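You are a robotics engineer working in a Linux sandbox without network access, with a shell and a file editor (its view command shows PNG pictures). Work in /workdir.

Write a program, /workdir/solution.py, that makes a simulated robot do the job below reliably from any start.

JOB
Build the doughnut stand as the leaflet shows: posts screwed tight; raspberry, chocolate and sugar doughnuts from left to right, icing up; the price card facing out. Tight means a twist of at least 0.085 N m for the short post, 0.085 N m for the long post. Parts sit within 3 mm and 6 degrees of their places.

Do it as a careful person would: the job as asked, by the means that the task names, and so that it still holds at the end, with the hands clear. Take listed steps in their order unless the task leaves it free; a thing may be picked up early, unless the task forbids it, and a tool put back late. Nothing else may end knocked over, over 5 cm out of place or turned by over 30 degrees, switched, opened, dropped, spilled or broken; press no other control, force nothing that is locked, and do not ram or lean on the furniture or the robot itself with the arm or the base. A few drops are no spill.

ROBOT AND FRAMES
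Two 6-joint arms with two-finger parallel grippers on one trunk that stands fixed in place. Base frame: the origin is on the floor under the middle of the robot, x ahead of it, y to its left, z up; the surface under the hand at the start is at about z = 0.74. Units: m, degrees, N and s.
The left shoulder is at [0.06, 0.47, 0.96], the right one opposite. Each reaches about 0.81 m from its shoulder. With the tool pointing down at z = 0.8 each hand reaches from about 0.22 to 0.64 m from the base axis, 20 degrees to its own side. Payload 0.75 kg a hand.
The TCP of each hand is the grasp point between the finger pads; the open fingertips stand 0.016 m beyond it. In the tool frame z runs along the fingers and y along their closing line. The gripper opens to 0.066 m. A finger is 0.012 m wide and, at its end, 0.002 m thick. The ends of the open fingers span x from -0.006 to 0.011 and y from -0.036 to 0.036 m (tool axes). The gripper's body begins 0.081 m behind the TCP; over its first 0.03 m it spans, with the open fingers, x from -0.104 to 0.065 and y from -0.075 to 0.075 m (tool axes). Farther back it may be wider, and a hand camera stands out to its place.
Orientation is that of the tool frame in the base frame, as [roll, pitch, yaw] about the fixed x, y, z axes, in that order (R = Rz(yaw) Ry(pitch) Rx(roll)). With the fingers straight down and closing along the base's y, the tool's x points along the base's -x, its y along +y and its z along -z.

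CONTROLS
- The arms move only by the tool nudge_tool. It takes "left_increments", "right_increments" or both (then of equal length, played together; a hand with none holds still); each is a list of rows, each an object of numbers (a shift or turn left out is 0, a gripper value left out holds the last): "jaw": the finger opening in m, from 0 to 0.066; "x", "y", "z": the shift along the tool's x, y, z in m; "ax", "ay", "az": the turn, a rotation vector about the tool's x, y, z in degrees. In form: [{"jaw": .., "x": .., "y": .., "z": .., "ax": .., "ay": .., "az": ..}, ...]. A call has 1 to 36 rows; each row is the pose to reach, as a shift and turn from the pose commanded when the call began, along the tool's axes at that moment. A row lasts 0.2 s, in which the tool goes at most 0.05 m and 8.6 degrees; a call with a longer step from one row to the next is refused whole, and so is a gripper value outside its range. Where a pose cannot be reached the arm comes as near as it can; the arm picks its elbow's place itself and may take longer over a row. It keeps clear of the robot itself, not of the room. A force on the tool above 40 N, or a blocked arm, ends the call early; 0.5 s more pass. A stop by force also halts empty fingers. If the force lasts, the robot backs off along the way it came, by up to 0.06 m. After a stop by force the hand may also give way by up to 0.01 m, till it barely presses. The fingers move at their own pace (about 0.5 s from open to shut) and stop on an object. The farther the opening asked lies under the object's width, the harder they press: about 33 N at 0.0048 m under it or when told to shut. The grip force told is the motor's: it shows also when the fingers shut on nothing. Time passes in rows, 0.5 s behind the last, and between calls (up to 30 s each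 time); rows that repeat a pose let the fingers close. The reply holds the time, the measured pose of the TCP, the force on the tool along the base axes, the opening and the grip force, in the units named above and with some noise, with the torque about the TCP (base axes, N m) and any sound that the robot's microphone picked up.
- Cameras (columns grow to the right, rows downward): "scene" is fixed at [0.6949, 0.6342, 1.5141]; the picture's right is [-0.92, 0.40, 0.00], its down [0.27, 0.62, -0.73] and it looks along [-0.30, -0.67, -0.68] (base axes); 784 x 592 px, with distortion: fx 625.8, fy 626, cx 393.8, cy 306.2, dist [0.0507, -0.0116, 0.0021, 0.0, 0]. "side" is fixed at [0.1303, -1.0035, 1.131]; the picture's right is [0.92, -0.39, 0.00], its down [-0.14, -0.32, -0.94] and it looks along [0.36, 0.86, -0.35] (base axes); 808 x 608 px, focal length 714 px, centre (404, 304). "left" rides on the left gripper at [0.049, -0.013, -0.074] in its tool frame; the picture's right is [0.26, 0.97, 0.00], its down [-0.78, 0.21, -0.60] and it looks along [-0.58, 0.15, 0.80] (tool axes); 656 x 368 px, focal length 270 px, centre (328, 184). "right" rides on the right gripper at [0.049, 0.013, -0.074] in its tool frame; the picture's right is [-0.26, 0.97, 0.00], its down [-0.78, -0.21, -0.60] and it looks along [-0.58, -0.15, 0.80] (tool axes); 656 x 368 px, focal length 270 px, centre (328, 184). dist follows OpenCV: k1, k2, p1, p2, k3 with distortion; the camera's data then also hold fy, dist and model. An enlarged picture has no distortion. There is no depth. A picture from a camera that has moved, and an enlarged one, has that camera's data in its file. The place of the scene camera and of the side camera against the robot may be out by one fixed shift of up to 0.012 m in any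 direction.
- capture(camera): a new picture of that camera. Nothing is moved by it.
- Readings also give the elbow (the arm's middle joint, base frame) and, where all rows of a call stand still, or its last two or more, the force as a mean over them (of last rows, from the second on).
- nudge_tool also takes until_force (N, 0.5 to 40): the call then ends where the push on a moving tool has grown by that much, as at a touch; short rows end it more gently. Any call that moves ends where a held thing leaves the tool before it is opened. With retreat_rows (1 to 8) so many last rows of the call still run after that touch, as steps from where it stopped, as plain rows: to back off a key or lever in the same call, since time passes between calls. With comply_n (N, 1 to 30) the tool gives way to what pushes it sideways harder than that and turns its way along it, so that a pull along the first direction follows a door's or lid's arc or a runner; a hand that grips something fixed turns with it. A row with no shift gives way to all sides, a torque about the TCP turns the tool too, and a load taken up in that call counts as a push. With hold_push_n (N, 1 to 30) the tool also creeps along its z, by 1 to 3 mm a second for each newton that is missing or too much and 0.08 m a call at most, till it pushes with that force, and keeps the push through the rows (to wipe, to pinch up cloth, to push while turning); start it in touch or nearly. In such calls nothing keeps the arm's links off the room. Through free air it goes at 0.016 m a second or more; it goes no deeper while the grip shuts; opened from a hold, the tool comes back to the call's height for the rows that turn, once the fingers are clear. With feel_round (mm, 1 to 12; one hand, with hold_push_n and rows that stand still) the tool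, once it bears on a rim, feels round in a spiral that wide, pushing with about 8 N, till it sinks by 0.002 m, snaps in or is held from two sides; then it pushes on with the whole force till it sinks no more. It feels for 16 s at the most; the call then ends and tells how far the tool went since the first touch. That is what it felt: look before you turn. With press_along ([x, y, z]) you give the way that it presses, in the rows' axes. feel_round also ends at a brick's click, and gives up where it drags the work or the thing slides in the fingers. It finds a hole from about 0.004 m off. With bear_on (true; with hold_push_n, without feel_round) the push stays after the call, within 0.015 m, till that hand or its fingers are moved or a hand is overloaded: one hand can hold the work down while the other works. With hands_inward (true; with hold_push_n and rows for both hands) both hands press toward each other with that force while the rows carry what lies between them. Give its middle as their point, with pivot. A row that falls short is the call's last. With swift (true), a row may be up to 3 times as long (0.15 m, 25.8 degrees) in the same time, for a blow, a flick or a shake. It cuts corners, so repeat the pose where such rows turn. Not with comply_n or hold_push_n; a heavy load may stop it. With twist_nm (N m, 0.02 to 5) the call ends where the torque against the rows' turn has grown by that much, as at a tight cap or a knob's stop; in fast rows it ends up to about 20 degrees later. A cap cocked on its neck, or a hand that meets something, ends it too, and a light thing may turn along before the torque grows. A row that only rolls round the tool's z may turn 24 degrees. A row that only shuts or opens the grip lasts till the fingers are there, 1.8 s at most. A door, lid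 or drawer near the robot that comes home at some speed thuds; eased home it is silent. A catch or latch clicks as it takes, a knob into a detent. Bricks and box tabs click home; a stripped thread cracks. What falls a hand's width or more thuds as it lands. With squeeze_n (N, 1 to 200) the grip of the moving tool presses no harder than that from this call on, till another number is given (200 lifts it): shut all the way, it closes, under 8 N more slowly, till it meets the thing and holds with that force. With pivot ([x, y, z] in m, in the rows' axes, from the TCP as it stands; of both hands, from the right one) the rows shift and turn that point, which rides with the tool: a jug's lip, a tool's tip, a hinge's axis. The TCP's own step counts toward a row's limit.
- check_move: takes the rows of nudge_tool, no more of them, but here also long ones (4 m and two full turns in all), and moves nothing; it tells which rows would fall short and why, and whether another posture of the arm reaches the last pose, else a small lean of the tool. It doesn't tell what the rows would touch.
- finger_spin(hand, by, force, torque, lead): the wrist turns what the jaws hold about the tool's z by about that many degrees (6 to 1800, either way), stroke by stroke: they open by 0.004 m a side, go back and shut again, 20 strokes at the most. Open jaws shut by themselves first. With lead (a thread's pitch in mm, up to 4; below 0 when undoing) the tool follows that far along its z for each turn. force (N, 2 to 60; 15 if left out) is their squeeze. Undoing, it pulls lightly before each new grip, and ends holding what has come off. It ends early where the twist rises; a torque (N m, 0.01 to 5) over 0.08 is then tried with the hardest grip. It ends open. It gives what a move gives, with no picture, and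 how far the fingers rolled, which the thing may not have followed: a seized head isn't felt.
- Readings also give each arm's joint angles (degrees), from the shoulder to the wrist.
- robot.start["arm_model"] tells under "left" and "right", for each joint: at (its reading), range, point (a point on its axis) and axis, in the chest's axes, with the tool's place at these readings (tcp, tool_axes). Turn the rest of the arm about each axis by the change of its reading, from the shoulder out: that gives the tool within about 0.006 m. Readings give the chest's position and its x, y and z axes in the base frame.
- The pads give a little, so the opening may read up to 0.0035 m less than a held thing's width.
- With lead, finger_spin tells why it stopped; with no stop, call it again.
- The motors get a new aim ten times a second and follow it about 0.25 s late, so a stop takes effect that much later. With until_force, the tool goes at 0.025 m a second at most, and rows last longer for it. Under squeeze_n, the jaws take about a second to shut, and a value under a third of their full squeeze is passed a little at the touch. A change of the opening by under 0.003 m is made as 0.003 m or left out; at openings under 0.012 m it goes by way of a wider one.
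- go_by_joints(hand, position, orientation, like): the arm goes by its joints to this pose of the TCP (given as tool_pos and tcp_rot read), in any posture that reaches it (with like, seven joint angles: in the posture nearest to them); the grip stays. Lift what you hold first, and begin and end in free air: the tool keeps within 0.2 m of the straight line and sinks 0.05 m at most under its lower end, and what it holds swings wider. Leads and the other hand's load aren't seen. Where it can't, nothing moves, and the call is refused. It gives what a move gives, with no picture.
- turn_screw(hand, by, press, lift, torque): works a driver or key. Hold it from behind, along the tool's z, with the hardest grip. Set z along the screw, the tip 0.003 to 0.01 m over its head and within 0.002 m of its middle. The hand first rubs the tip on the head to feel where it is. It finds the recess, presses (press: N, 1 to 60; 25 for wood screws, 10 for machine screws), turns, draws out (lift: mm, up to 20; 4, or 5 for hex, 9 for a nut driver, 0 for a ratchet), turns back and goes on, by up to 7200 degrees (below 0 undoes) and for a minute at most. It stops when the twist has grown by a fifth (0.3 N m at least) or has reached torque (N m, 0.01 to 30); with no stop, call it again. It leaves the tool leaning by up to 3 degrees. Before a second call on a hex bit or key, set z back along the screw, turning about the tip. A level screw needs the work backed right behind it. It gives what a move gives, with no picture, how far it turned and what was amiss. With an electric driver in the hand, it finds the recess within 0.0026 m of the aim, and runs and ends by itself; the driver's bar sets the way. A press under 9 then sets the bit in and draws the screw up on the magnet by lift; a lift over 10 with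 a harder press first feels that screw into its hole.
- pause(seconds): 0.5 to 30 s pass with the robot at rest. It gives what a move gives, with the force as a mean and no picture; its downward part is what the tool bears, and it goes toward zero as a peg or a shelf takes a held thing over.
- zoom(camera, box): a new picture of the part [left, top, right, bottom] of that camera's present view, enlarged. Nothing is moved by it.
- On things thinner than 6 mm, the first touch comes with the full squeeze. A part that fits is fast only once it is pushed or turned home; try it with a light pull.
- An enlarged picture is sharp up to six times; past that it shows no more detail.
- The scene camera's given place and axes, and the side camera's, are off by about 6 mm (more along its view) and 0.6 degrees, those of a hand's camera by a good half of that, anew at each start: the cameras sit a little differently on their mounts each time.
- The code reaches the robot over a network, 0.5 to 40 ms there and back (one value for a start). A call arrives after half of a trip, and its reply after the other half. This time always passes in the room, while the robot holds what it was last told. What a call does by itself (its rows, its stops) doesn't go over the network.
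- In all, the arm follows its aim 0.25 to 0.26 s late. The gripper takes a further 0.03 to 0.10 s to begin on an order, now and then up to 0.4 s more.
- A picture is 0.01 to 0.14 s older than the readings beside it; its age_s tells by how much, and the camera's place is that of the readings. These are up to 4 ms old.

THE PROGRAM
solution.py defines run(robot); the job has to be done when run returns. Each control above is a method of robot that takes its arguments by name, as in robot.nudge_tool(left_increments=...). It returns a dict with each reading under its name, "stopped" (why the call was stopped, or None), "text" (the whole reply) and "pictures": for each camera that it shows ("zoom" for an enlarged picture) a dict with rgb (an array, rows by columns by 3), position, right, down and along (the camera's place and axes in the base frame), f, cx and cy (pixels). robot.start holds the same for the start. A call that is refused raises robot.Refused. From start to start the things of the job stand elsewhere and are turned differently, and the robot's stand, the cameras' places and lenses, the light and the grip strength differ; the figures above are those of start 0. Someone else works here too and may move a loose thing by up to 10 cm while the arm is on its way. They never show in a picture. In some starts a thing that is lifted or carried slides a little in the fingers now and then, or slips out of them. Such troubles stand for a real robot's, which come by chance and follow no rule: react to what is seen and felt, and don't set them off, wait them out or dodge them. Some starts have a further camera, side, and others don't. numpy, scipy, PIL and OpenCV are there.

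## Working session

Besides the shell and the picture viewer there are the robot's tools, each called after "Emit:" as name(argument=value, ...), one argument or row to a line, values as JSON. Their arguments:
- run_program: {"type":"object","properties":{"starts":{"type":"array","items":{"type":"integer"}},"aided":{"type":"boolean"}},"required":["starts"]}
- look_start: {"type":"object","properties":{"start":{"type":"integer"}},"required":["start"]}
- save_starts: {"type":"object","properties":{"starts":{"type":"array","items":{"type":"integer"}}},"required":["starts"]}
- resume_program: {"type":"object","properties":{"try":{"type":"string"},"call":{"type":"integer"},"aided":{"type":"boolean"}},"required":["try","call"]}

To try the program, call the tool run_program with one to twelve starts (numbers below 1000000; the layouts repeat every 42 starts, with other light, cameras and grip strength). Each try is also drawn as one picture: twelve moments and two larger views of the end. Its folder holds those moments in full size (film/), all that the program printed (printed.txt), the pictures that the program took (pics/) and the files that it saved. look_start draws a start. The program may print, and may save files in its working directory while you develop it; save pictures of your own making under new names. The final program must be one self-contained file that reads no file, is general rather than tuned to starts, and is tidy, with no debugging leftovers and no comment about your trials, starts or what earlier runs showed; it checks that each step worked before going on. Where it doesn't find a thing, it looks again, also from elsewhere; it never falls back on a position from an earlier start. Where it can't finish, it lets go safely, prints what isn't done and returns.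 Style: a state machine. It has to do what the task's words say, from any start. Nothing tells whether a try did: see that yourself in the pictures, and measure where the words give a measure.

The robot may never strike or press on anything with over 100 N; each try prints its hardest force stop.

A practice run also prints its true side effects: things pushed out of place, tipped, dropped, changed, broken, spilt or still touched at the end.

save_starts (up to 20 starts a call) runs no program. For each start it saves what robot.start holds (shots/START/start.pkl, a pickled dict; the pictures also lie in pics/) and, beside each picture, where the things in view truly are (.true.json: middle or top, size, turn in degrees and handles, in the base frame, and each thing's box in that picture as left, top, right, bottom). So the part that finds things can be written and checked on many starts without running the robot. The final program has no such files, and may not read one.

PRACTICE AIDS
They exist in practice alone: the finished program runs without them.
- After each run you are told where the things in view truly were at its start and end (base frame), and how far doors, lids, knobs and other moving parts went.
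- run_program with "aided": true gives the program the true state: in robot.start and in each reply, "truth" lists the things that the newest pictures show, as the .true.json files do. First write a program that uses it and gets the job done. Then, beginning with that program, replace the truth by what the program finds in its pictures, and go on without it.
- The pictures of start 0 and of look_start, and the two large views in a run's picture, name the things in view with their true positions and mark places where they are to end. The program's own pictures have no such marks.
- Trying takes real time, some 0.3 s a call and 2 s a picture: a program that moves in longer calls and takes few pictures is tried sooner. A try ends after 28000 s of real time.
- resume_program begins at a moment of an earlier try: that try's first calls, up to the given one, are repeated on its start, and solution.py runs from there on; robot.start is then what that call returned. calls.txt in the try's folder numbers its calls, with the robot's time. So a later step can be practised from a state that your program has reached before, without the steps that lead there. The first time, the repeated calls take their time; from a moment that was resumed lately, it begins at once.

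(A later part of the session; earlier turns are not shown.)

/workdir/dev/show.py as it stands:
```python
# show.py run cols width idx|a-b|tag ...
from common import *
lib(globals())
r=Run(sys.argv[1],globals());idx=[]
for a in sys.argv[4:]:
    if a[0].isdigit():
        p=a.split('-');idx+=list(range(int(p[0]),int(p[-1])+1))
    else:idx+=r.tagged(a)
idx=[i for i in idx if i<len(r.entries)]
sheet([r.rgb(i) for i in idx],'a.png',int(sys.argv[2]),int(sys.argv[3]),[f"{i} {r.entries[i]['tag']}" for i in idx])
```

Emit:
run_program(
  starts=[42,45,46,48,49,50,51,52,53,57,63,72],
  aided=true,
)

```text
start 42: the program ran to its end; ended at 1446 s after 673 calls; force stops 0; side effects: none; picture: runs/041_start42/film.png
truly, at the start (base frame, m): marble stand base middle [0.43, -0.06, 0.762], turned -79.0 degrees; price card middle [0.292, 0.256, 0.775], turned -67.0 degrees; slate disc middle [0.318, 0.363, 0.744], turned -24.0 degrees; mini raspberry doughnut middle [0.407, -0.419, 0.756], turned 86.0 degrees; mini raspberry doughnut middle [0.653, -0.346, 0.75], turned 78.0 degrees; mini raspberry doughnut middle [0.283, -0.552, 0.754], turned -113.0 degrees; slate disc middle [0.572, 0.033, 0.744], turned 9.0 degrees; mini chocolate doughnut middle [0.322, -0.436, 0.756], turned 80.0 degrees; mini chocolate doughnut middle [0.497, -0.34, 0.756], turned -6.0 degrees; mini chocolate doughnut middle [0.486, -0.509, 0.756], turned 61.0 degrees; mini chocolate doughnut middle [0.412, -0.334, 0.756], turned 128.0 degrees; slate disc middle [0.289, 0.062, 0.744], turned -77.0 degrees; mini sugar doughnut middle [0.401, -0.503, 0.756], turned -165.0 degrees; mini sugar doughnut middle [0.57, -0.515, 0.756], turned -98.0 degrees; mini sugar doughnut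 middle [0.491, -0.424, 0.756], turned -31.0 degrees; short post middle [0.433, 0.268, 0.79], turned -83.0 degrees
truly, at the end (base frame, m): marble stand base middle [0.43, -0.06, 0.762], turned -79.0 degrees; price card middle [0.292, 0.256, 0.775], turned -67.0 degrees; slate disc middle [0.318, 0.363, 0.744], turned -24.0 degrees; mini raspberry doughnut middle [0.407, -0.419, 0.756], turned 86.0 degrees; mini raspberry doughnut middle [0.653, -0.346, 0.75], turned 78.0 degrees; mini raspberry doughnut middle [0.283, -0.552, 0.754], turned -113.0 degrees; slate disc middle [0.572, 0.033, 0.744], turned 9.0 degrees; mini chocolate doughnut middle [0.322, -0.436, 0.756], turned 80.0 degrees; mini chocolate doughnut middle [0.497, -0.34, 0.756], turned -6.0 degrees; mini chocolate doughnut middle [0.486, -0.509, 0.756], turned 61.0 degrees; mini chocolate doughnut middle [0.412, -0.334, 0.756], turned 128.0 degrees; slate disc middle [0.289, 0.062, 0.744], turned -77.0 degrees; mini sugar doughnut middle [0.401, -0.503, 0.756], turned -165.0 degrees; mini sugar doughnut middle [0.57, -0.515, 0.756], turned -98.0 degrees; mini sugar doughnut middle [0.491, -0.424, 0.756], turned -31.0 degrees; short post middle [0.433, 0.268, 0.79], turned -83.0 degrees
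149s Setback in SURVEY: the base does not show where it was expected
283s Setback in SURVEY: the base does not show where it was expected
414s Setback in SURVEY: the base does not show where it was expected
542s Setback in SURVEY: the base does not show where it was expected
1446s Not done: the raspberry place has no disc. Not done: the raspberry place has no tight post. Not done: 3 raspbe
calls 673 t 1446.1 views 294 cpu 156 MB 409

start 45: the simulator could not run this start; take another

start 46: the simulator could not run this start; take another

start 48: the simulator could not run this start; take another

start 49: the simulator could not run this start; take another

start 50: the program ran to its end; ended at 1017 s after 522 calls; force stops 0; side effects: none; picture: runs/041_start50/film.png
truly, at the start (base frame, m): marble stand base middle [0.473, -0.047, 0.762], turned 1.0 degrees; price card middle [0.352, 0.331, 0.775], turned -61.0 degrees; slate disc middle [0.362, 0.13, 0.744], turned 28.0 degrees; mini raspberry doughnut middle [0.397, -0.275, 0.756], turned 90.0 degrees; mini raspberry doughnut middle [0.568, -0.275, 0.756], turned 157.0 degrees; mini raspberry doughnut middle [0.388, -0.501, 0.75], turned 55.0 degrees; slate disc middle [0.525, 0.113, 0.744], turned -130.0 degrees; mini chocolate doughnut middle [0.312, -0.275, 0.756], turned -69.0 degrees; mini chocolate doughnut middle [0.481, -0.177, 0.756], turned -174.0 degrees; mini chocolate doughnut middle [0.482, -0.36, 0.756], turned 65.0 degrees; mini chocolate doughnut middle [0.397, -0.19, 0.756], turned 132.0 degrees; slate disc middle [0.264, 0.028, 0.744], turned -37.0 degrees; mini sugar doughnut middle [0.381, -0.381, 0.756], turned -180.0 degrees; mini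 sugar doughnut middle [0.711, -0.296, 0.75], turned -152.0 degrees; mini sugar doughnut middle [0.482, -0.275, 0.756], turned -27.0 degrees; short post middle [0.581, 0.282, 0.79], turned -67.0 degrees
truly, at the end (base frame, m): marble stand base middle [0.408, 0.087, 0.762], turned 13.0 degrees; price card middle [0.352, 0.331, 0.775], turned -61.0 degrees; slate disc middle [0.32, 0.09, 0.772], turned 25.0 degrees; mini raspberry doughnut middle [0.397, -0.275, 0.756], turned 90.0 degrees; mini raspberry doughnut middle [0.568, -0.275, 0.756], turned 157.0 degrees; mini raspberry doughnut middle [0.388, -0.501, 0.75], turned 55.0 degrees; slate disc middle [0.403, 0.109, 0.772], turned -177.0 degrees; mini chocolate doughnut middle [0.312, -0.275, 0.756], turned -69.0 degrees; mini chocolate doughnut middle [0.481, -0.177, 0.756], turned -174.0 degrees; mini chocolate doughnut middle [0.482, -0.36, 0.756], turned 65.0 degrees; mini chocolate doughnut middle [0.397, -0.19, 0.756], turned 132.0 degrees; slate disc middle [0.282, 0.219, 0.744], turned -26.0 degrees; mini sugar doughnut middle [0.381, -0.381, 0.756], turned -180.0 degrees; mini sugar doughnut middle [0.711, -0.296, 0.75], turned -152.0 degrees; mini sugar doughnut middle [0.482, -0.275, 0.756], turned -27.0 degrees; short post middle [0.581, 0.282, 0.79], turned -67.0 degrees
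256s Setback in PLACE_BASE: a disc is not where it was
764s Setback in DISCS: the base is not in sight
790s Setback in RECOVER: the base is not in sight
815s Setback in RECOVER: the base is not in sight
1017s Not done: the raspberry place has no tight post. Not done: 3 raspberry doughnuts are not on their post. Not do
calls 522 t 1016.8 views 144 cpu 144 MB 442

start 51: the program ran to its end; ended at 1771 s after 1000 calls; force stops 0; side effects: none; picture: runs/041_start51/film.png
truly, at the start (base frame, m): marble stand base middle [0.459, 0.008, 0.762], turned 33.0 degrees; price card middle [0.436, 0.243, 0.775], turned -90.0 degrees; slate disc middle [0.525, 0.476, 0.744], turned 17.0 degrees; mini raspberry doughnut middle [0.398, -0.294, 0.756], turned 94.0 degrees; mini raspberry doughnut middle [0.594, -0.286, 0.756], turned -161.0 degrees; mini raspberry doughnut middle [0.296, -0.44, 0.754], turned 3.0 degrees; slate disc middle [0.34, 0.243, 0.744], turned -82.0 degrees; mini chocolate doughnut middle [0.313, -0.3, 0.756], turned -65.0 degrees; mini chocolate doughnut middle [0.477, -0.204, 0.756], turned 2.0 degrees; mini chocolate doughnut middle [0.488, -0.373, 0.756], turned 69.0 degrees; mini chocolate doughnut middle [0.392, -0.209, 0.756], turned 136.0 degrees; slate disc middle [0.455, 0.359, 0.744], turned -167.0 degrees; mini sugar doughnut middle [0.403, -0.379, 0.756], turned -157.0 degrees; mini sugar doughnut middle [0.66, -0.434, 0.75], turned -47.0 degrees; mini sugar doughnut middle [0.482, -0.289, 0.756], turned -23.0 degrees; short post middle [0.545, 0.324, 0.79], turned -90.0 degrees
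truly, at the end (base frame, m): marble stand base middle [0.407, 0.094, 0.762], turned 16.0 degrees; price card middle [0.42, 0.048, 0.791], turned 16.0 degrees; slate disc middle [0.482, 0.138, 0.772], turned -57.0 degrees; mini raspberry doughnut middle [0.32, 0.091, 0.829], turned -159.0 degrees; mini raspberry doughnut middle [0.32, 0.092, 0.787], turned -123.0 degrees; mini raspberry doughnut middle [0.32, 0.092, 0.808], turned 163.0 degrees; slate disc middle [0.401, 0.115, 0.772], turned -126.0 degrees; mini chocolate doughnut middle [0.401, 0.115, 0.808], turned -78.0 degrees; mini chocolate doughnut middle [0.402, 0.116, 0.829], turned 19.0 degrees; mini chocolate doughnut middle [0.401, 0.115, 0.85], turned 97.0 degrees; mini chocolate doughnut middle [0.4, 0.114, 0.787], turned 117.0 degrees; slate disc middle [0.319, 0.091, 0.772], turned 150.0 degrees; mini sugar doughnut middle [0.481, 0.139, 0.808], turned -160.0 degrees; mini sugar doughnut middle [0.483, 0.14, 0.829], turned -30.0 degrees; mini sugar doughnut middle [0.482, 0.139, 0.787], turned -36.0 degrees; short post middle [0.319, 0.091, 0.819], turned -157.0 degrees
1771s The doughnut stand is built.
calls 1000 t 1770.9 views 177 cpu 150 MB 442

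start 52: the program ran to its end; ended at 1830 s after 1042 calls; force stops 0; side effects: none; picture: runs/041_start52/film.png
truly, at the start (base frame, m): marble stand base middle [0.48, 0.024, 0.762], turned 33.0 degrees; price card middle [0.376, 0.388, 0.775], turned -86.0 degrees; slate disc middle [0.368, 0.503, 0.744], turned 142.0 degrees; mini raspberry doughnut middle [0.39, -0.265, 0.756], turned 93.0 degrees; mini raspberry doughnut middle [0.559, -0.257, 0.756], turned 160.0 degrees; mini raspberry doughnut middle [0.309, -0.354, 0.756], turned -133.0 degrees; slate disc middle [0.557, 0.489, 0.744], turned 33.0 degrees; mini chocolate doughnut middle [0.305, -0.269, 0.756], turned -66.0 degrees; mini chocolate doughnut middle [0.47, -0.176, 0.756], turned 1.0 degrees; mini chocolate doughnut middle [0.479, -0.346, 0.756], turned 68.0 degrees; mini chocolate doughnut middle [0.385, -0.18, 0.756], turned 135.0 degrees; slate disc middle [0.402, 0.228, 0.744], turned 69.0 degrees; mini sugar doughnut middle [0.394, -0.35, 0.756], turned -158.0 degrees; mini sugar doughnut middle [0.696, -0.375, 0.75], turned -122.0 degrees; mini sugar doughnut middle [0.474, -0.261, 0.756], turned -24.0 degrees; short post middle [0.57, 0.336, 0.79], turned -59.0 degrees
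truly, at the end (base frame, m): marble stand base middle [0.411, 0.093, 0.762], turned 35.0 degrees; price card middle [0.439, 0.054, 0.791], turned 36.0 degrees; slate disc middle [0.399, 0.111, 0.772], turned 77.0 degrees; mini raspberry doughnut middle [0.329, 0.06, 0.808], turned 119.0 degrees; mini raspberry doughnut middle [0.33, 0.062, 0.787], turned -158.0 degrees; mini raspberry doughnut middle [0.329, 0.062, 0.829], turned -29.0 degrees; slate disc middle [0.468, 0.16, 0.772], turned -72.0 degrees; mini chocolate doughnut middle [0.399, 0.11, 0.808], turned -70.0 degrees; mini chocolate doughnut middle [0.399, 0.112, 0.829], turned 48.0 degrees; mini chocolate doughnut middle [0.398, 0.112, 0.85], turned 103.0 degrees; mini chocolate doughnut middle [0.397, 0.111, 0.787], turned 138.0 degrees; slate disc middle [0.33, 0.061, 0.772], turned 64.0 degrees; mini sugar doughnut middle [0.468, 0.16, 0.808], turned -155.0 degrees; mini sugar doughnut middle [0.468, 0.159, 0.829], turned -68.0 degrees; mini sugar doughnut middle [0.469, 0.161, 0.787], turned -18.0 degrees; short post middle [0.329, 0.062, 0.819], turned -113.0 degrees
861s Setback in DOUGHNUTS: a raspberry is not where it was
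1830s The doughnut stand is built.
calls 1042 t 1829.6 views 191 cpu 160 MB 443

start 53: the simulator could not run this start; take another

start 57: the simulator could not run this start; take another

start 63: the program ran to its end; ended at 2007 s after 1132 calls; force stops 0; side effects: none; picture: runs/041_start63/film.png
truly, at the start (base frame, m): marble stand base middle [0.414, 0.036, 0.762], turned 47.0 degrees; price card middle [0.334, 0.344, 0.775], turned -95.0 degrees; slate disc middle [0.362, 0.461, 0.744], turned -149.0 degrees; mini raspberry doughnut middle [0.38, -0.286, 0.756], turned 94.0 degrees; mini raspberry doughnut middle [0.585, -0.254, 0.756], turned 114.0 degrees; mini raspberry doughnut middle [0.3, -0.419, 0.756], turned -170.0 degrees; slate disc middle [0.62, 0.247, 0.744], turned -28.0 degrees; mini chocolate doughnut middle [0.279, -0.269, 0.756], turned 67.0 degrees; mini chocolate doughnut middle [0.459, -0.196, 0.756], turned 2.0 degrees; mini chocolate doughnut middle [0.47, -0.365, 0.756], turned 69.0 degrees; mini chocolate doughnut middle [0.374, -0.201, 0.756], turned 136.0 degrees; slate disc middle [0.614, 0.134, 0.744], turned -12.0 degrees; mini sugar doughnut middle [0.385, -0.371, 0.756], turned -157.0 degrees; mini sugar doughnut middle [0.667, -0.386, 0.75], turned 16.0 degrees; mini sugar doughnut middle [0.464, -0.28, 0.756], turned -23.0 degrees; short post middle [0.49, 0.337, 0.79], turned -73.0 degrees
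truly, at the end (base frame, m): marble stand base middle [0.389, 0.076, 0.762], turned 45.0 degrees; price card middle [0.422, 0.042, 0.791], turned 45.0 degrees; slate disc middle [0.313, 0.033, 0.772], turned 175.0 degrees; mini raspberry doughnut middle [0.313, 0.031, 0.787], turned 129.0 degrees; mini raspberry doughnut middle [0.313, 0.032, 0.808], turned 160.0 degrees; mini raspberry doughnut middle [0.313, 0.033, 0.829], turned -123.0 degrees; slate disc middle [0.374, 0.091, 0.772], turned -34.0 degrees; mini chocolate doughnut middle [0.374, 0.093, 0.829], turned 124.0 degrees; mini chocolate doughnut middle [0.372, 0.092, 0.787], turned 28.0 degrees; mini chocolate doughnut middle [0.373, 0.092, 0.85], turned 154.0 degrees; mini chocolate doughnut middle [0.373, 0.091, 0.808], turned 141.0 degrees; slate disc middle [0.434, 0.152, 0.772], turned -67.0 degrees; mini sugar doughnut middle [0.434, 0.151, 0.808], turned -123.0 degrees; mini sugar doughnut middle [0.434, 0.152, 0.829], turned 56.0 degrees; mini sugar doughnut middle [0.433, 0.152, 0.787], turned 0.0 degrees; short post middle [0.433, 0.152, 0.819], turned -140.0 degrees
438s Setback in POSTS: the fingers missed the post on its stud
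2007s The doughnut stand is built.
calls 1132 t 2006.7 views 230 cpu 169 MB 444

start 72: the simulator could not run this start; take another
```

```bash
cd /workdir; ls runs/041_start45 runs/041_start72; cat src/50_stand.py src/55_calib.py; head -12 runs/041_start42/trace.txt
```

```text
runs/041_start45:
pics
printed.txt
solution.py

runs/041_start72:
pics
printed.txt
solution.py
# ---------------------------------------------------------------- the marble base, and calibration on it
EDGE_ROUNDING = 0.0006
SLAB_SHAPE = block(np.r_[-SLAB[:2] / 2, -SLAB[2]] + EDGE_ROUNDING, np.r_[SLAB[:2] / 2, 0.0] - EDGE_ROUNDING)
VEIN_CELL = 0.0005
VEIN_GRID = np.stack(np.meshgrid(np.arange(-0.145, 0.145, VEIN_CELL), np.arange(-0.075, 0.075, VEIN_CELL), [0.0],
                                 indexing="ij"), -1)[:, :, 0]


def rate_slab(view):
    return view.white, view.ground


def vein_image(view, camera):
    """The marble's top as seen from above: its veins, and where it is in plain sight."""
    pixels = view.project(VEIN_GRID, camera)
    grey = np.log(view.sample(view.rgb.mean(2, dtype=np.float32), pixels) + 20.0)
    clear = (view.sample(view.white * view.open, pixels) > 0.5).astype(np.uint8)
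    clear = cv2.morphologyEx(clear, cv2.MORPH_CLOSE, np.ones((5, 5), np.uint8)) > 0
    clear &= np.all(np.abs(VEIN_GRID[..., :2]) < SLAB[:2] / 2 - 0.003, axis=-1)
    for stud in STUDS:
        slant = (stud - camera[:3, 3])[:2] * STUD_HEIGHT / max(camera[2, 3] - STUD_HEIGHT, 0.02)
        clear &= flat_distance(VEIN_GRID, stud[:2] + slant / 2) > np.linalg.norm(slant) / 2 + 0.005
    weight = clear.astype(np.float32)
    level = cv2.GaussianBlur(grey * weight, (0, 0), 8) / (cv2.GaussianBlur(weight, (0, 0), 8) + 1e-4)
    return (cv2.GaussianBlur(grey, (0, 0), 1) - level) * weight, weight


def match_veins(view, camera, veins, reach):
    """Points of the marble and their pixels, by matching patches of its veins."""
    image, weight = (np.pad(layer, reach) for layer in vein_image(view, camera))
    half, points, seen = 16, [], []
    for i in range(half + 20, veins.shape[0] - half - 20, half):
        for j in range(half + 20, veins.shape[1] - half - 20, half):
            patch = veins[i - half:i + half + 1, j - half:j + half + 1]
            window = np.s_[i - half:i + half + 1 + 2 * reach, j - half:j + half + 1 + 2 * reach]
            if np.isnan(patch).any() or patch.std() < 0.02 or weight[window].sum() < 0.95 * patch.size:
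                continue
            match = cv2.matchTemplate(image[window], patch, cv2.TM_CCOEFF_NORMED)
            a, b = np.unravel_index(match.argmax(), match.shape)
            if match[a, b] < 0.75 or not (0 < a < 2 * reach and 0 < b < 2 * reach):
                continue
            near = match[a - 1:a + 2, b - 1:b + 2]
            mixed = (near[2, 2] + near[0, 0] - near[0, 2] - near[2, 0]) / 4
            curve = [[near[0, 1] - 2 * near[1, 1] + near[2, 1], mixed], [mixed, near[1, 0] - 2 * near[1, 1] + near[1, 2]]]
            if np.linalg.eigvalsh(curve)[1] > -0.004:
                continue
            fine = np.linalg.solve(curve, [(near[0, 1] - near[2, 1]) / 2, (near[1, 0] - near[1, 2]) / 2])
            points.append(VEIN_GRID[i, j])
            seen.append(VEIN_GRID[i, j] + np.r_[np.array([a, b]) - reach + np.clip(fine, -1, 1), 0.0] * VEIN_CELL)
    return np.array(points), view.project(np.reshape(seen, (-1, 3)), camera)


def fit_veins(view, guess, veins, spread, reaches=(16, 4)):
    """The slab's pose that makes its veins fit the view, and the number of patches that agree."""
    spread, state, camera, agreeing = np.asarray(spread, float), np.zeros(6), view.pose, 0
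    for reach in reaches:
        points, pixels = match_veins(view, inverse(guess @ from_twist(state * spread)) @ camera, veins, reach)
        if len(points) < 6:
            return guess, 0

        def residuals(x, noise):
            placed = apply(guess @ from_twist(x * spread), points)
            scaled = (view.project(placed, camera) - pixels).ravel() / noise
            return np.r_[np.sign(scaled) * np.sqrt(np.log1p(scaled ** 2)), x]

        fine = 0.3 * view.focal / 270
        for noise in (0.5 * reach * fine, fine):
            fit = least_squares(residuals, state, args=(noise,), method="lm", max_nfev=150)
            state = fit.x
        agreeing = int(np.sum(np.abs(fit.fun[:-6]).reshape(-1, 2).max(1) < 1.5))
    return guess @ from_twist(state * spread), agreeing


def fingertip_edges(views):
    """Points along the two fingertips, and the pixels and normals of their edges in the views."""
    sample = views[0]
    brightest = np.max([view.smooth.mean(2) for view in views], axis=0)
    mount = sample.arm.mount()
    points, hits, normals = [], [], []
    for side in (-1, 1):
        tips = np.array([[x, side * WIDE_OPEN / 2, FINGERTIP[2]] for x in np.linspace(0.001, 0.006, 5)])
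        pixels = sample.project(tips, mount)
        along = (pixels[-1] - pixels[0]) / np.linalg.norm(pixels[-1] - pixels[0])
        normal = np.array([along[1], -along[0]]) * side
        steps = np.arange(-30, 30.1, 0.5)
        profile = sample.sample(brightest, pixels[:, None] + steps[None, :, None] * normal).mean(0)
        rise = np.gradient(profile)
        top = int(np.clip(rise.argmax(), 3, len(steps) - 4))
        edge = np.average(steps[top - 3:top + 4], weights=np.maximum(rise[top - 3:top + 4], 1e-6))
        points.append(tips[2])
        hits.append(pixels[2] + edge * normal)
        normals.append(normal)
    return np.array(points), np.array(hits), np.array(normals)


ERROR_SPREAD = np.array([1.0, 1.0, 1.0, 3.0, 3.0, 3.0, 0.1, 0.15, 0.3, 0.004, 0.004, 0.006, 0.4, 0.4, 0.4])
SIGHTING_NOISE = np.array([0.00025, 0.00025, 0.0005, 0.12, 0.12, 0.06])


def calibrate(arms, sightings, stands, tips):
    """Fits the arms' errors and the slab's poses to the sightings (arm, joints, camera on the slab, pose number)."""
    def unpack(x):
        errors = {arm: x[15 * k:15 * k + 15] * ERROR_SPREAD for k, arm in enumerate(arms)}
        moves = x[15 * len(arms):].reshape(-1, 3) * (0.05, 0.05, 10.0)
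        return errors, [stand @ pose((dx, dy, 0.0), rot_z(turn)) for stand, (dx, dy, turn) in zip(stands, moves)]

    def residuals(x):
        errors, slabs = unpack(x)
        parts = [x]
        for arm, q, camera, number in sightings:
            miss = to_twist(inverse(slabs[number]) @ arm.tool_at(q, errors[arm]) @ arm.mount(errors[arm]) @ inverse(camera))
            scaled = miss / SIGHTING_NOISE
            parts.append(scaled / (1 + scaled @ scaled / 40) ** 0.25)
        for view, (points, hits, normals) in tips:
            placed = view.project(points, view.arm.mount(errors[view.arm]))
            parts.append(np.sum((placed - hits) * normals, axis=1) / 0.7)
        return np.concatenate(parts)

    start = np.r_[np.concatenate([arm.errors / ERROR_SPREAD for arm in arms]), np.zeros(3 * len(stands))]
    fit = least_squares(residuals, start, method="lm", max_nfev=40 * len(start))
    errors, slabs = unpack(fit.x)
    for arm in arms:
        arm.errors = errors[arm]
    return slabs, np.sqrt(np.mean(fit.fun[len(start):] ** 2))


def calibration_poses(arm, stand, obstacles, count):
    """Views of the slab that tell most about the arm's errors, in a short order."""
    random, points, choices = np.random.default_rng(0), hand_points(WIDE_OPEN), []
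    bearing, corners = heading(stand[:3, 3] - arm.shoulder), apply(stand, SLAB_SHAPE)
    for _ in range(6000):
        rotation = (tool_rotation(bearing + random.uniform(-70, 70), random.uniform(-15, 50))
                    @ rot_z(random.uniform(-160, 160)))
        tool = tool_seeing(arm, stand[:3, 3], random.uniform(0.21, 0.36), rotation, random.uniform(70, 130))
        camera = tool @ arm.mount()
        q = arm.joints_for(tool)
        if q is None or q[4] < 20 or q[2] < 30:
            continue
        sight = camera[:3, 3] - stand[:3, 3]
        local = apply(inverse(camera), corners)
        if (lean(sight / np.linalg.norm(sight)) < 50 and np.min(local[:, 1] / local[:, 2]) > -0.80
                and clearance(apply(tool, points), obstacles) > 0.03):
            choices.append(q)
        if len(choices) == 200:
            break
    slopes = []
    for q in choices:
        back = inverse(arm.tool_at(q) @ arm.mount()) @ stand
        moves = [inverse(stand) @ arm.tool_at(q, errors) @ arm.mount(errors) @ back
                 for errors in arm.errors + 0.1 * np.diag(ERROR_SPREAD)]
        own = np.array([to_twist(move) for move in moves]).T / 0.1
        slopes.append(np.hstack([own, np.diag((0.01, 0.01, 0, 0, 0, 2.0))[:, [0, 1, 5]]]) / SIGHTING_NOISE[:, None])
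    known, chosen = np.eye(18), []
    while len(chosen) < min(count, len(choices)):
        gains = [np.linalg.slogdet(known + slope.T @ slope)[1] * (k not in chosen) for k, slope in enumerate(slopes)]
        chosen.append(int(np.argmax(gains)))
        known += slopes[chosen[-1]].T @ slopes[chosen[-1]]
    left, order = [choices[k] for k in chosen], [arm.q]
    while left:
        order.append(left.pop(int(np.argmin([np.abs(q - order[-1]).max() for q in left]))))
    return order[1:]


class Stand:
    """The marble base: where it is, what its veins look like, and the sightings that calibrate the arms."""

    def __init__(self, arms):
        self.arms, self.poses, self.veins = arms, [], None
        self.sightings, self.tips, self.pose = [], {}, None

    def place(self, local):
        return apply(self.pose, local)

    def locate(self, view, guess):
        """The slab's pose as this view alone shows it, or None."""
        for attempt in range(2):
            start = spot_slab(Atlas([view]))[0] if attempt else guess
            if start is None:
                return None
            found, support = fit_shape([view], SLAB_SHAPE, start, (0.03, 0.03, 0.02, 5, 5, 8), rate_slab,
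                                       (0.035, 0.015, 0.006, 0.003, 0.002), count=200)
            if self.veins is None and support > 0.75 and abs(wrap(heading(found[:, 0]) - heading(guess[:, 0]))) < 30:
                return found
            if self.veins is not None and support > 0.4:
                found, agreeing = fit_veins(view, found, self.veins, (0.01, 0.01, 0.01, 3, 3, 3), (8, 3))
                if agreeing >= 25:
                    return found
        return None

    def track(self, view):
        """The slab's pose as it shows from here, which takes out what is left of the arm's errors; None if unseen."""
        found, agreeing = fit_veins(view, self.pose, self.veins, (0.004, 0.004, 0.001, 0.01, 0.01, 0.4))
        return found if agreeing >= 8 else None

    def learn_veins(self, views, cameras):
        """Merges the views into one picture of the veins; returns the cameras, now placed by it."""
        for _ in range(2):
            images = [vein_image(view, camera) for view, camera in zip(views, cameras)]
            weight = sum(weight for _, weight in images)
            veins = sum(image for image, _ in images) / np.maximum(weight, 1)
            self.veins = np.where(weight > 0, veins, np.nan).astype(np.float32)
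            cameras = [inverse(fit_veins(view, view.pose @ inverse(camera), self.veins, (0.01, 0.01, 0.01, 3, 3, 3),
                                         (5,))[0]) @ view.pose for view, camera in zip(views, cameras)]
        return cameras

    def calibrate_on(self, views, guess, moved=True):
        """Adds views of the slab where it now lies, and fits the arms and its pose anew."""
        seen = [(view, self.locate(view, guess)) for view in views]
        cameras = [inverse(found) @ view.pose for view, found in seen if found is not None]
        views = [view for view, found in seen if found is not None]
        if len(views) < 0.6 * len(seen):
            raise Setback("the base does not show where it was expected")
        if self.veins is None:
            cameras = self.learn_veins(views, cameras)
        arm = views[0].arm
        if arm not in self.tips:
            self.tips[arm] = (views[0], fingertip_edges(views))
        poses = self.poses + [guess] * moved
        sightings = self.sightings + [(arm, view.q, camera, len(poses) - 1) for view, camera in zip(views, cameras)]
        poses, misfit = calibrate(list(self.tips), sightings, poses, self.tips.values())
        self.sightings, self.poses, self.pose = sightings, poses, poses[-1]
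        return misfit


0s c0 v-1 survey
28s c21 v8 calibrate
65s c38 v16 calibrated 1.16 8
100s c58 v25 calibrate
149s c76 v33 PRINT Setback in SURVEY: the base does not show where it was expected
149s c76 v33    at calibrate_on < calibrate < survey < survey < work
163s c79 v33 survey
234s c118 v51 calibrate
283s c136 v59 PRINT Setback in SURVEY: the base does not show where it was expected
283s c136 v59    at calibrate_on < calibrate < survey < survey < work
297s c139 v59 survey
365s c178 v77 calibrate
```

```bash
cd /workdir && awk '{t=$1+0} t>690 && t<800' runs/041_start50/trace.txt | cut -c1-160; cd dev; python3 judge.py 041 2>&1 | grep -v "no log"; python3 show.py 041_start42 4 390 26-33
```

```text
695s c389 v96    fit disc  [ 1.5  0.2 -0.2  0.   0.   0. ] s1.00
697s c391 v97    fit disc  [-0.4  0.  -0.2  0.   0.   0. ] s1.00
704s c396 v98    held disc [-0.5  0.1  0.8] [ 0. -0. -0.] s0.98
704s c396 v98    picked True 0.0553 20.9
704s c396 v98 set_down [284. -88. 740.]
713s c400 v98    press -1.1 of 0.0 [0.3 1.5]
716s c402 v98 == call 402 DISCS
716s c402 v98 pick left disc [284.3 -86.5 740. ] tilt 10 az -70
728s c405 v99    fit disc  [ 0.1 -0.5  0.1 -0.  -0.  -0. ] s1.00
730s c407 v100    fit disc  [ 0.  -0.2  0.2 -0.  -0.   0. ] s1.00
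737s c412 v101    held disc [-1.1  0.3 -0.4] [ 0.1 -0.5 -0. ] s0.96
737s c412 v101    picked True 0.0568 21.1
737s c412 v101 fit_disc 2
742s c414 v102    held disc [ 0.2 -0.1 -0. ] [ 0.  0. -0.] s1.00
742s c414 v102    veins 4 [ 0.2  0.6 -0.1 -0.2]
744s c416 v103    veins 0 [0. 0. 0. 0.]
744s c416 v103 find_base
748s c418 v104    veins 0 [0. 0. 0. 0.]
753s c420 v105    veins 14 [ 0.1 -0.5 -0.9 -0.1]
760s c422 v106    veins 10 [ 0.4 -0.1  0.  -0.3]
764s c424 v107 PRINT Setback in DISCS: the base is not in sight
764s c424 v107    at find_base < see_base < hover_over < fit_disc < discs < work
771s c426 v107 find_base
774s c428 v108    veins 0 [0. 0. 0. 0.]
778s c430 v109    veins 14 [ 0.3 -0.5 -2.6 -0.2]
790s c434 v111 PRINT Setback in RECOVER: the base is not in sight
790s c434 v111    at find_base < recover < work
796s c436 v111 find_base
799s c438 v112    veins 0 [0. 0. 0. 0.]
041_start42 BAD sb 11 | rasp -- -- -- | choc -- -- -- -- | sugar -- -- -- | card -- | tw [0.0, 0.0, 0.0] t 1446.1
041_start50 BAD sb 11 | rasp -- -- -- | choc -- -- -- -- | sugar -- -- -- | card -- | tw [0.0, 0.0, 0.0] t 1016.8
041_start51 OK  sb 0 | rasp 1.2 1.2 1.0 post 819 | choc 1.4 0.1 1.4 0.1 | sugar 0.8 1.5 1.8 | card 0.3 z791 yaw 0 t0 | tw [0.085, 0.085, 0.085] t 1770.9
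041_start52 OK  sb 1 | rasp 0.8 1.8 0.4 post 819 | choc 1.7 1.1 1.0 1.2 | sugar 1.5 0.1 0.9 | card 0.6 z791 yaw 1 t0 | tw [0.085, 0.085, 0.085] t 1829.6
041_start63 OK  sb 1 | rasp 1.2 0.3 0.8 | choc 1.9 0.8 1.7 1.0 | sugar 0.5 1.0 0.5 post 819 | card 0.9 z791 yaw 0 t0 | tw [0.085, 0.085, 0.085] t 2006.7
```

View /workdir/out/a.png

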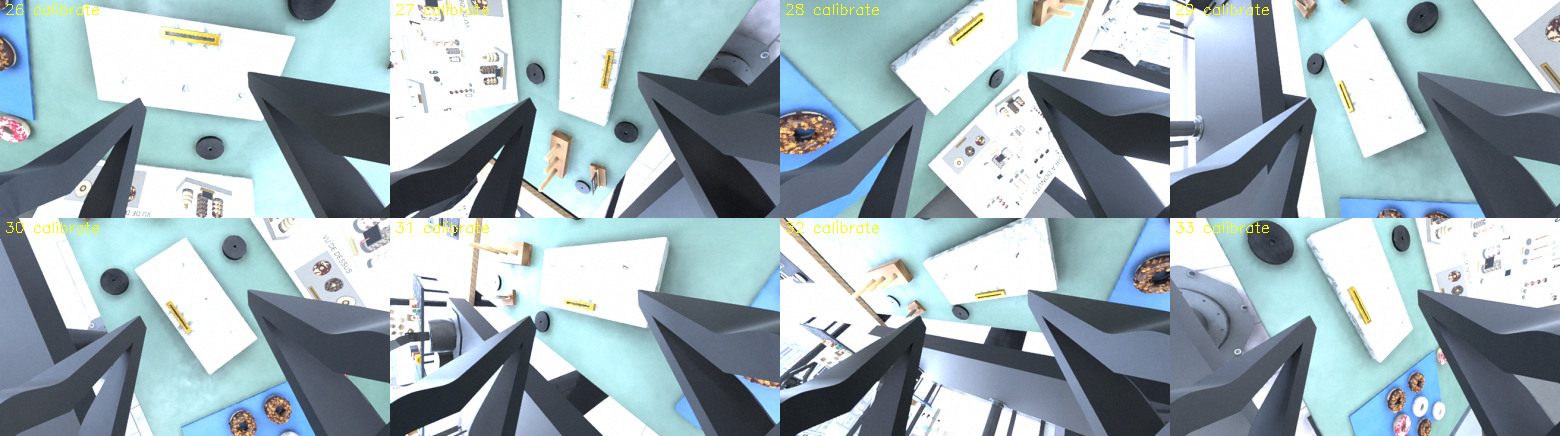

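```bash
cd /workdir; ls src dev; wc -l src/*; cat src/50_stand.py src/55_calib.py
```

```text
dev:
a.py
an1.py
an2.py
an3.py
an4.py
an5.py
an6.py
an7.py
bench_of.py
benches.pkl
benches2.pkl
build.py
common.py
e.py
e1.py
e2.py
e3.py
ed.py
hook.py
judge.py
kin.py
l1.py
mont.py
none.py
ov.py
r535.py
ref0.pkl
reg1.pkl
resume.py
rolls.sh
show.py
t1.py
t10.py
t11.py
t12.py
t13.py
t14.py
t15.py
t16.py
t17.py
t18.py
t2.py
t20.py
t21.py
t22.py
t23.py
t24.py
t25.py
t26.py
t27.py
t28.py
t29.py
t3.py
t30.py
t31.py
t32.py
t33.py
t34.py
t35.py
t36.py
t37.py
t38.py
t39.py
t4.py
t40.py
t41.py
t42.py
t43.py
t44.py
t45.py
t46.py
t47.py
t48.py
t49.py
t5.py
t50.py
t51.py
t52.py
t53.py
t54.py
t55.py
t56.py
t57.py
t58.py
t59.py
t6.py
t60.py
t61.py
t62.py
t63.py
t64.py
t65.py
t7.py
t8.py
t9.py
tile.py
truth.pkl
vis0.py
x0.py
x1.py
x2.py
x3.py
x4.py
x5.py
x6.py
x7.py
x_base.py
x_drop.py
x_flip.py
x_probe.py
x_ring.py
xrel.py
xtq.py

src:
10_head.py
20_geom.py
30_arm.py
35_room.py
40_view.py
45_atlas.py
50_stand.py
55_calib.py
58_things.py
60_bench.py
65_plan.py
70_skills.py
80_machine.py
    41 src/10_head.py
    79 src/20_geom.py
   270 src/30_arm.py
    96 src/35_room.py
   195 src/40_view.py
   186 src/45_atlas.py
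   126 src/50_stand.py
    98 src/55_calib.py
   190 src/58_things.py
   170 src/60_bench.py
   369 src/65_plan.py
   575 src/70_skills.py
   230 src/80_machine.py
  2625 total
# ---------------------------------------------------------------- the marble base, and calibration on it
EDGE_ROUNDING = 0.0006
SLAB_SHAPE = block(np.r_[-SLAB[:2] / 2, -SLAB[2]] + EDGE_ROUNDING, np.r_[SLAB[:2] / 2, 0.0] - EDGE_ROUNDING)
VEIN_CELL = 0.0005
VEIN_GRID = np.stack(np.meshgrid(np.arange(-0.145, 0.145, VEIN_CELL), np.arange(-0.075, 0.075, VEIN_CELL), [0.0],
                                 indexing="ij"), -1)[:, :, 0]


def rate_slab(view):
    return view.white, view.ground


def vein_image(view, camera):
    """The marble's top as seen from above: its veins, and where it is in plain sight."""
    pixels = view.project(VEIN_GRID, camera)
    grey = np.log(view.sample(view.rgb.mean(2, dtype=np.float32), pixels) + 20.0)
    clear = (view.sample(view.white * view.open, pixels) > 0.5).astype(np.uint8)
    clear = cv2.morphologyEx(clear, cv2.MORPH_CLOSE, np.ones((5, 5), np.uint8)) > 0
    clear &= np.all(np.abs(VEIN_GRID[..., :2]) < SLAB[:2] / 2 - 0.003, axis=-1)
    for stud in STUDS:
        slant = (stud - camera[:3, 3])[:2] * STUD_HEIGHT / max(camera[2, 3] - STUD_HEIGHT, 0.02)
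        clear &= flat_distance(VEIN_GRID, stud[:2] + slant / 2) > np.linalg.norm(slant) / 2 + 0.005
    weight = clear.astype(np.float32)
    level = cv2.GaussianBlur(grey * weight, (0, 0), 8) / (cv2.GaussianBlur(weight, (0, 0), 8) + 1e-4)
    return (cv2.GaussianBlur(grey, (0, 0), 1) - level) * weight, weight


def match_veins(view, camera, veins, reach):
    """Points of the marble and their pixels, by matching patches of its veins."""
    image, weight = (np.pad(layer, reach) for layer in vein_image(view, camera))
    half, points, seen = 16, [], []
    for i in range(half + 20, veins.shape[0] - half - 20, half):
        for j in range(half + 20, veins.shape[1] - half - 20, half):
            patch = veins[i - half:i + half + 1, j - half:j + half + 1]
            window = np.s_[i - half:i + half + 1 + 2 * reach, j - half:j + half + 1 + 2 * reach]
            if np.isnan(patch).any() or patch.std() < 0.02 or weight[window].sum() < 0.95 * patch.size:
                continue
            match = cv2.matchTemplate(image[window], patch, cv2.TM_CCOEFF_NORMED)
            a, b = np.unravel_index(match.argmax(), match.shape)
            if match[a, b] < 0.75 or not (0 < a < 2 * reach and 0 < b < 2 * reach):
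                continue
            near = match[a - 1:a + 2, b - 1:b + 2]
            mixed = (near[2, 2] + near[0, 0] - near[0, 2] - near[2, 0]) / 4
            curve = [[near[0, 1] - 2 * near[1, 1] + near[2, 1], mixed], [mixed, near[1, 0] - 2 * near[1, 1] + near[1, 2]]]
            if np.linalg.eigvalsh(curve)[1] > -0.004:
                continue
            fine = np.linalg.solve(curve, [(near[0, 1] - near[2, 1]) / 2, (near[1, 0] - near[1, 2]) / 2])
            points.append(VEIN_GRID[i, j])
            seen.append(VEIN_GRID[i, j] + np.r_[np.array([a, b]) - reach + np.clip(fine, -1, 1), 0.0] * VEIN_CELL)
    return np.array(points), view.project(np.reshape(seen, (-1, 3)), camera)


def fit_veins(view, guess, veins, spread, reaches=(16, 4)):
    """The slab's pose that makes its veins fit the view, and the number of patches that agree."""
    spread, state, camera, agreeing = np.asarray(spread, float), np.zeros(6), view.pose, 0
    for reach in reaches:
        points, pixels = match_veins(view, inverse(guess @ from_twist(state * spread)) @ camera, veins, reach)
        if len(points) < 6:
            return guess, 0

        def residuals(x, noise):
            placed = apply(guess @ from_twist(x * spread), points)
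            scaled = (view.project(placed, camera) - pixels).ravel() / noise
            return np.r_[np.sign(scaled) * np.sqrt(np.log1p(scaled ** 2)), x]

        fine = 0.3 * view.focal / 270
        for noise in (0.5 * reach * fine, fine):
            fit = least_squares(residuals, state, args=(noise,), method="lm", max_nfev=150)
            state = fit.x
        agreeing = int(np.sum(np.abs(fit.fun[:-6]).reshape(-1, 2).max(1) < 1.5))
    return guess @ from_twist(state * spread), agreeing


def fingertip_edges(views):
    """Points along the two fingertips, and the pixels and normals of their edges in the views."""
    sample = views[0]
    brightest = np.max([view.smooth.mean(2) for view in views], axis=0)
    mount = sample.arm.mount()
    points, hits, normals = [], [], []
    for side in (-1, 1):
        tips = np.array([[x, side * WIDE_OPEN / 2, FINGERTIP[2]] for x in np.linspace(0.001, 0.006, 5)])
        pixels = sample.project(tips, mount)
        along = (pixels[-1] - pixels[0]) / np.linalg.norm(pixels[-1] - pixels[0])
        normal = np.array([along[1], -along[0]]) * side
        steps = np.arange(-30, 30.1, 0.5)
        profile = sample.sample(brightest, pixels[:, None] + steps[None, :, None] * normal).mean(0)
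        rise = np.gradient(profile)
        top = int(np.clip(rise.argmax(), 3, len(steps) - 4))
        edge = np.average(steps[top - 3:top + 4], weights=np.maximum(rise[top - 3:top + 4], 1e-6))
        points.append(tips[2])
        hits.append(pixels[2] + edge * normal)
        normals.append(normal)
    return np.array(points), np.array(hits), np.array(normals)


ERROR_SPREAD = np.array([1.0, 1.0, 1.0, 3.0, 3.0, 3.0, 0.1, 0.15, 0.3, 0.004, 0.004, 0.006, 0.4, 0.4, 0.4])
SIGHTING_NOISE = np.array([0.00025, 0.00025, 0.0005, 0.12, 0.12, 0.06])


def calibrate(arms, sightings, stands, tips):
    """Fits the arms' errors and the slab's poses to the sightings (arm, joints, camera on the slab, pose number)."""
    def unpack(x):
        errors = {arm: x[15 * k:15 * k + 15] * ERROR_SPREAD for k, arm in enumerate(arms)}
        moves = x[15 * len(arms):].reshape(-1, 3) * (0.05, 0.05, 10.0)
        return errors, [stand @ pose((dx, dy, 0.0), rot_z(turn)) for stand, (dx, dy, turn) in zip(stands, moves)]

    def residuals(x):
        errors, slabs = unpack(x)
        parts = [x]
        for arm, q, camera, number in sightings:
            miss = to_twist(inverse(slabs[number]) @ arm.tool_at(q, errors[arm]) @ arm.mount(errors[arm]) @ inverse(camera))
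            scaled = miss / SIGHTING_NOISE
            parts.append(scaled / (1 + scaled @ scaled / 40) ** 0.25)
        for view, (points, hits, normals) in tips:
            placed = view.project(points, view.arm.mount(errors[view.arm]))
            parts.append(np.sum((placed - hits) * normals, axis=1) / 0.7)
        return np.concatenate(parts)

    start = np.r_[np.concatenate([arm.errors / ERROR_SPREAD for arm in arms]), np.zeros(3 * len(stands))]
    fit = least_squares(residuals, start, method="lm", max_nfev=40 * len(start))
    errors, slabs = unpack(fit.x)
    for arm in arms:
        arm.errors = errors[arm]
    return slabs, np.sqrt(np.mean(fit.fun[len(start):] ** 2))


def calibration_poses(arm, stand, obstacles, count):
    """Views of the slab that tell most about the arm's errors, in a short order."""
    random, points, choices = np.random.default_rng(0), hand_points(WIDE_OPEN), []
    bearing, corners = heading(stand[:3, 3] - arm.shoulder), apply(stand, SLAB_SHAPE)
    for _ in range(6000):
        rotation = (tool_rotation(bearing + random.uniform(-70, 70), random.uniform(-15, 50))
                    @ rot_z(random.uniform(-160, 160)))
        tool = tool_seeing(arm, stand[:3, 3], random.uniform(0.21, 0.36), rotation, random.uniform(70, 130))
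        camera = tool @ arm.mount()
        q = arm.joints_for(tool)
        if q is None or q[4] < 20 or q[2] < 30:
            continue
        sight = camera[:3, 3] - stand[:3, 3]
        local = apply(inverse(camera), corners)
        if (lean(sight / np.linalg.norm(sight)) < 50 and np.min(local[:, 1] / local[:, 2]) > -0.80
                and clearance(apply(tool, points), obstacles) > 0.03):
            choices.append(q)
        if len(choices) == 200:
            break
    slopes = []
    for q in choices:
        back = inverse(arm.tool_at(q) @ arm.mount()) @ stand
        moves = [inverse(stand) @ arm.tool_at(q, errors) @ arm.mount(errors) @ back
                 for errors in arm.errors + 0.1 * np.diag(ERROR_SPREAD)]
        own = np.array([to_twist(move) for move in moves]).T / 0.1
        slopes.append(np.hstack([own, np.diag((0.01, 0.01, 0, 0, 0, 2.0))[:, [0, 1, 5]]]) / SIGHTING_NOISE[:, None])
    known, chosen = np.eye(18), []
    while len(chosen) < min(count, len(choices)):
        gains = [np.linalg.slogdet(known + slope.T @ slope)[1] * (k not in chosen) for k, slope in enumerate(slopes)]
        chosen.append(int(np.argmax(gains)))
        known += slopes[chosen[-1]].T @ slopes[chosen[-1]]
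    left, order = [choices[k] for k in chosen], [arm.q]
    while left:
        order.append(left.pop(int(np.argmin([np.abs(q - order[-1]).max() for q in left]))))
    return order[1:]


class Stand:
    """The marble base: where it is, what its veins look like, and the sightings that calibrate the arms."""

    def __init__(self, arms):
        self.arms, self.poses, self.veins = arms, [], None
        self.sightings, self.tips, self.pose = [], {}, None

    def place(self, local):
        return apply(self.pose, local)

    def locate(self, view, guess):
        """The slab's pose as this view alone shows it, or None."""
        for attempt in range(2):
            start = spot_slab(Atlas([view]))[0] if attempt else guess
            if start is None:
                return None
            found, support = fit_shape([view], SLAB_SHAPE, start, (0.03, 0.03, 0.02, 5, 5, 8), rate_slab,
                                       (0.035, 0.015, 0.006, 0.003, 0.002), count=200)
            if self.veins is None and support > 0.75 and abs(wrap(heading(found[:, 0]) - heading(guess[:, 0]))) < 30:
                return found
            if self.veins is not None and support > 0.4:
                found, agreeing = fit_veins(view, found, self.veins, (0.01, 0.01, 0.01, 3, 3, 3), (8, 3))
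                if agreeing >= 25:
                    return found
        return None

    def track(self, view):
        """The slab's pose as it shows from here, which takes out what is left of the arm's errors; None if unseen."""
        found, agreeing = fit_veins(view, self.pose, self.veins, (0.004, 0.004, 0.001, 0.01, 0.01, 0.4))
        return found if agreeing >= 8 else None

    def learn_veins(self, views, cameras):
        """Merges the views into one picture of the veins; returns the cameras, now placed by it."""
        for _ in range(2):
            images = [vein_image(view, camera) for view, camera in zip(views, cameras)]
            weight = sum(weight for _, weight in images)
            veins = sum(image for image, _ in images) / np.maximum(weight, 1)
            self.veins = np.where(weight > 0, veins, np.nan).astype(np.float32)
            cameras = [inverse(fit_veins(view, view.pose @ inverse(camera), self.veins, (0.01, 0.01, 0.01, 3, 3, 3),
                                         (5,))[0]) @ view.pose for view, camera in zip(views, cameras)]
        return cameras

    def calibrate_on(self, views, guess, moved=True):
        """Adds views of the slab where it now lies, and fits the arms and its pose anew."""
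        seen = [(view, self.locate(view, guess)) for view in views]
        cameras = [inverse(found) @ view.pose for view, found in seen if found is not None]
        views = [view for view, found in seen if found is not None]
        if len(views) < 0.6 * len(seen):
            raise Setback("the base does not show where it was expected")
        if self.veins is None:
            cameras = self.learn_veins(views, cameras)
        arm = views[0].arm
        if arm not in self.tips:
            self.tips[arm] = (views[0], fingertip_edges(views))
        poses = self.poses + [guess] * moved
        sightings = self.sightings + [(arm, view.q, camera, len(poses) - 1) for view, camera in zip(views, cameras)]
        poses, misfit = calibrate(list(self.tips), sightings, poses, self.tips.values())
        self.sightings, self.poses, self.pose = sightings, poses, poses[-1]
        return misfit
```

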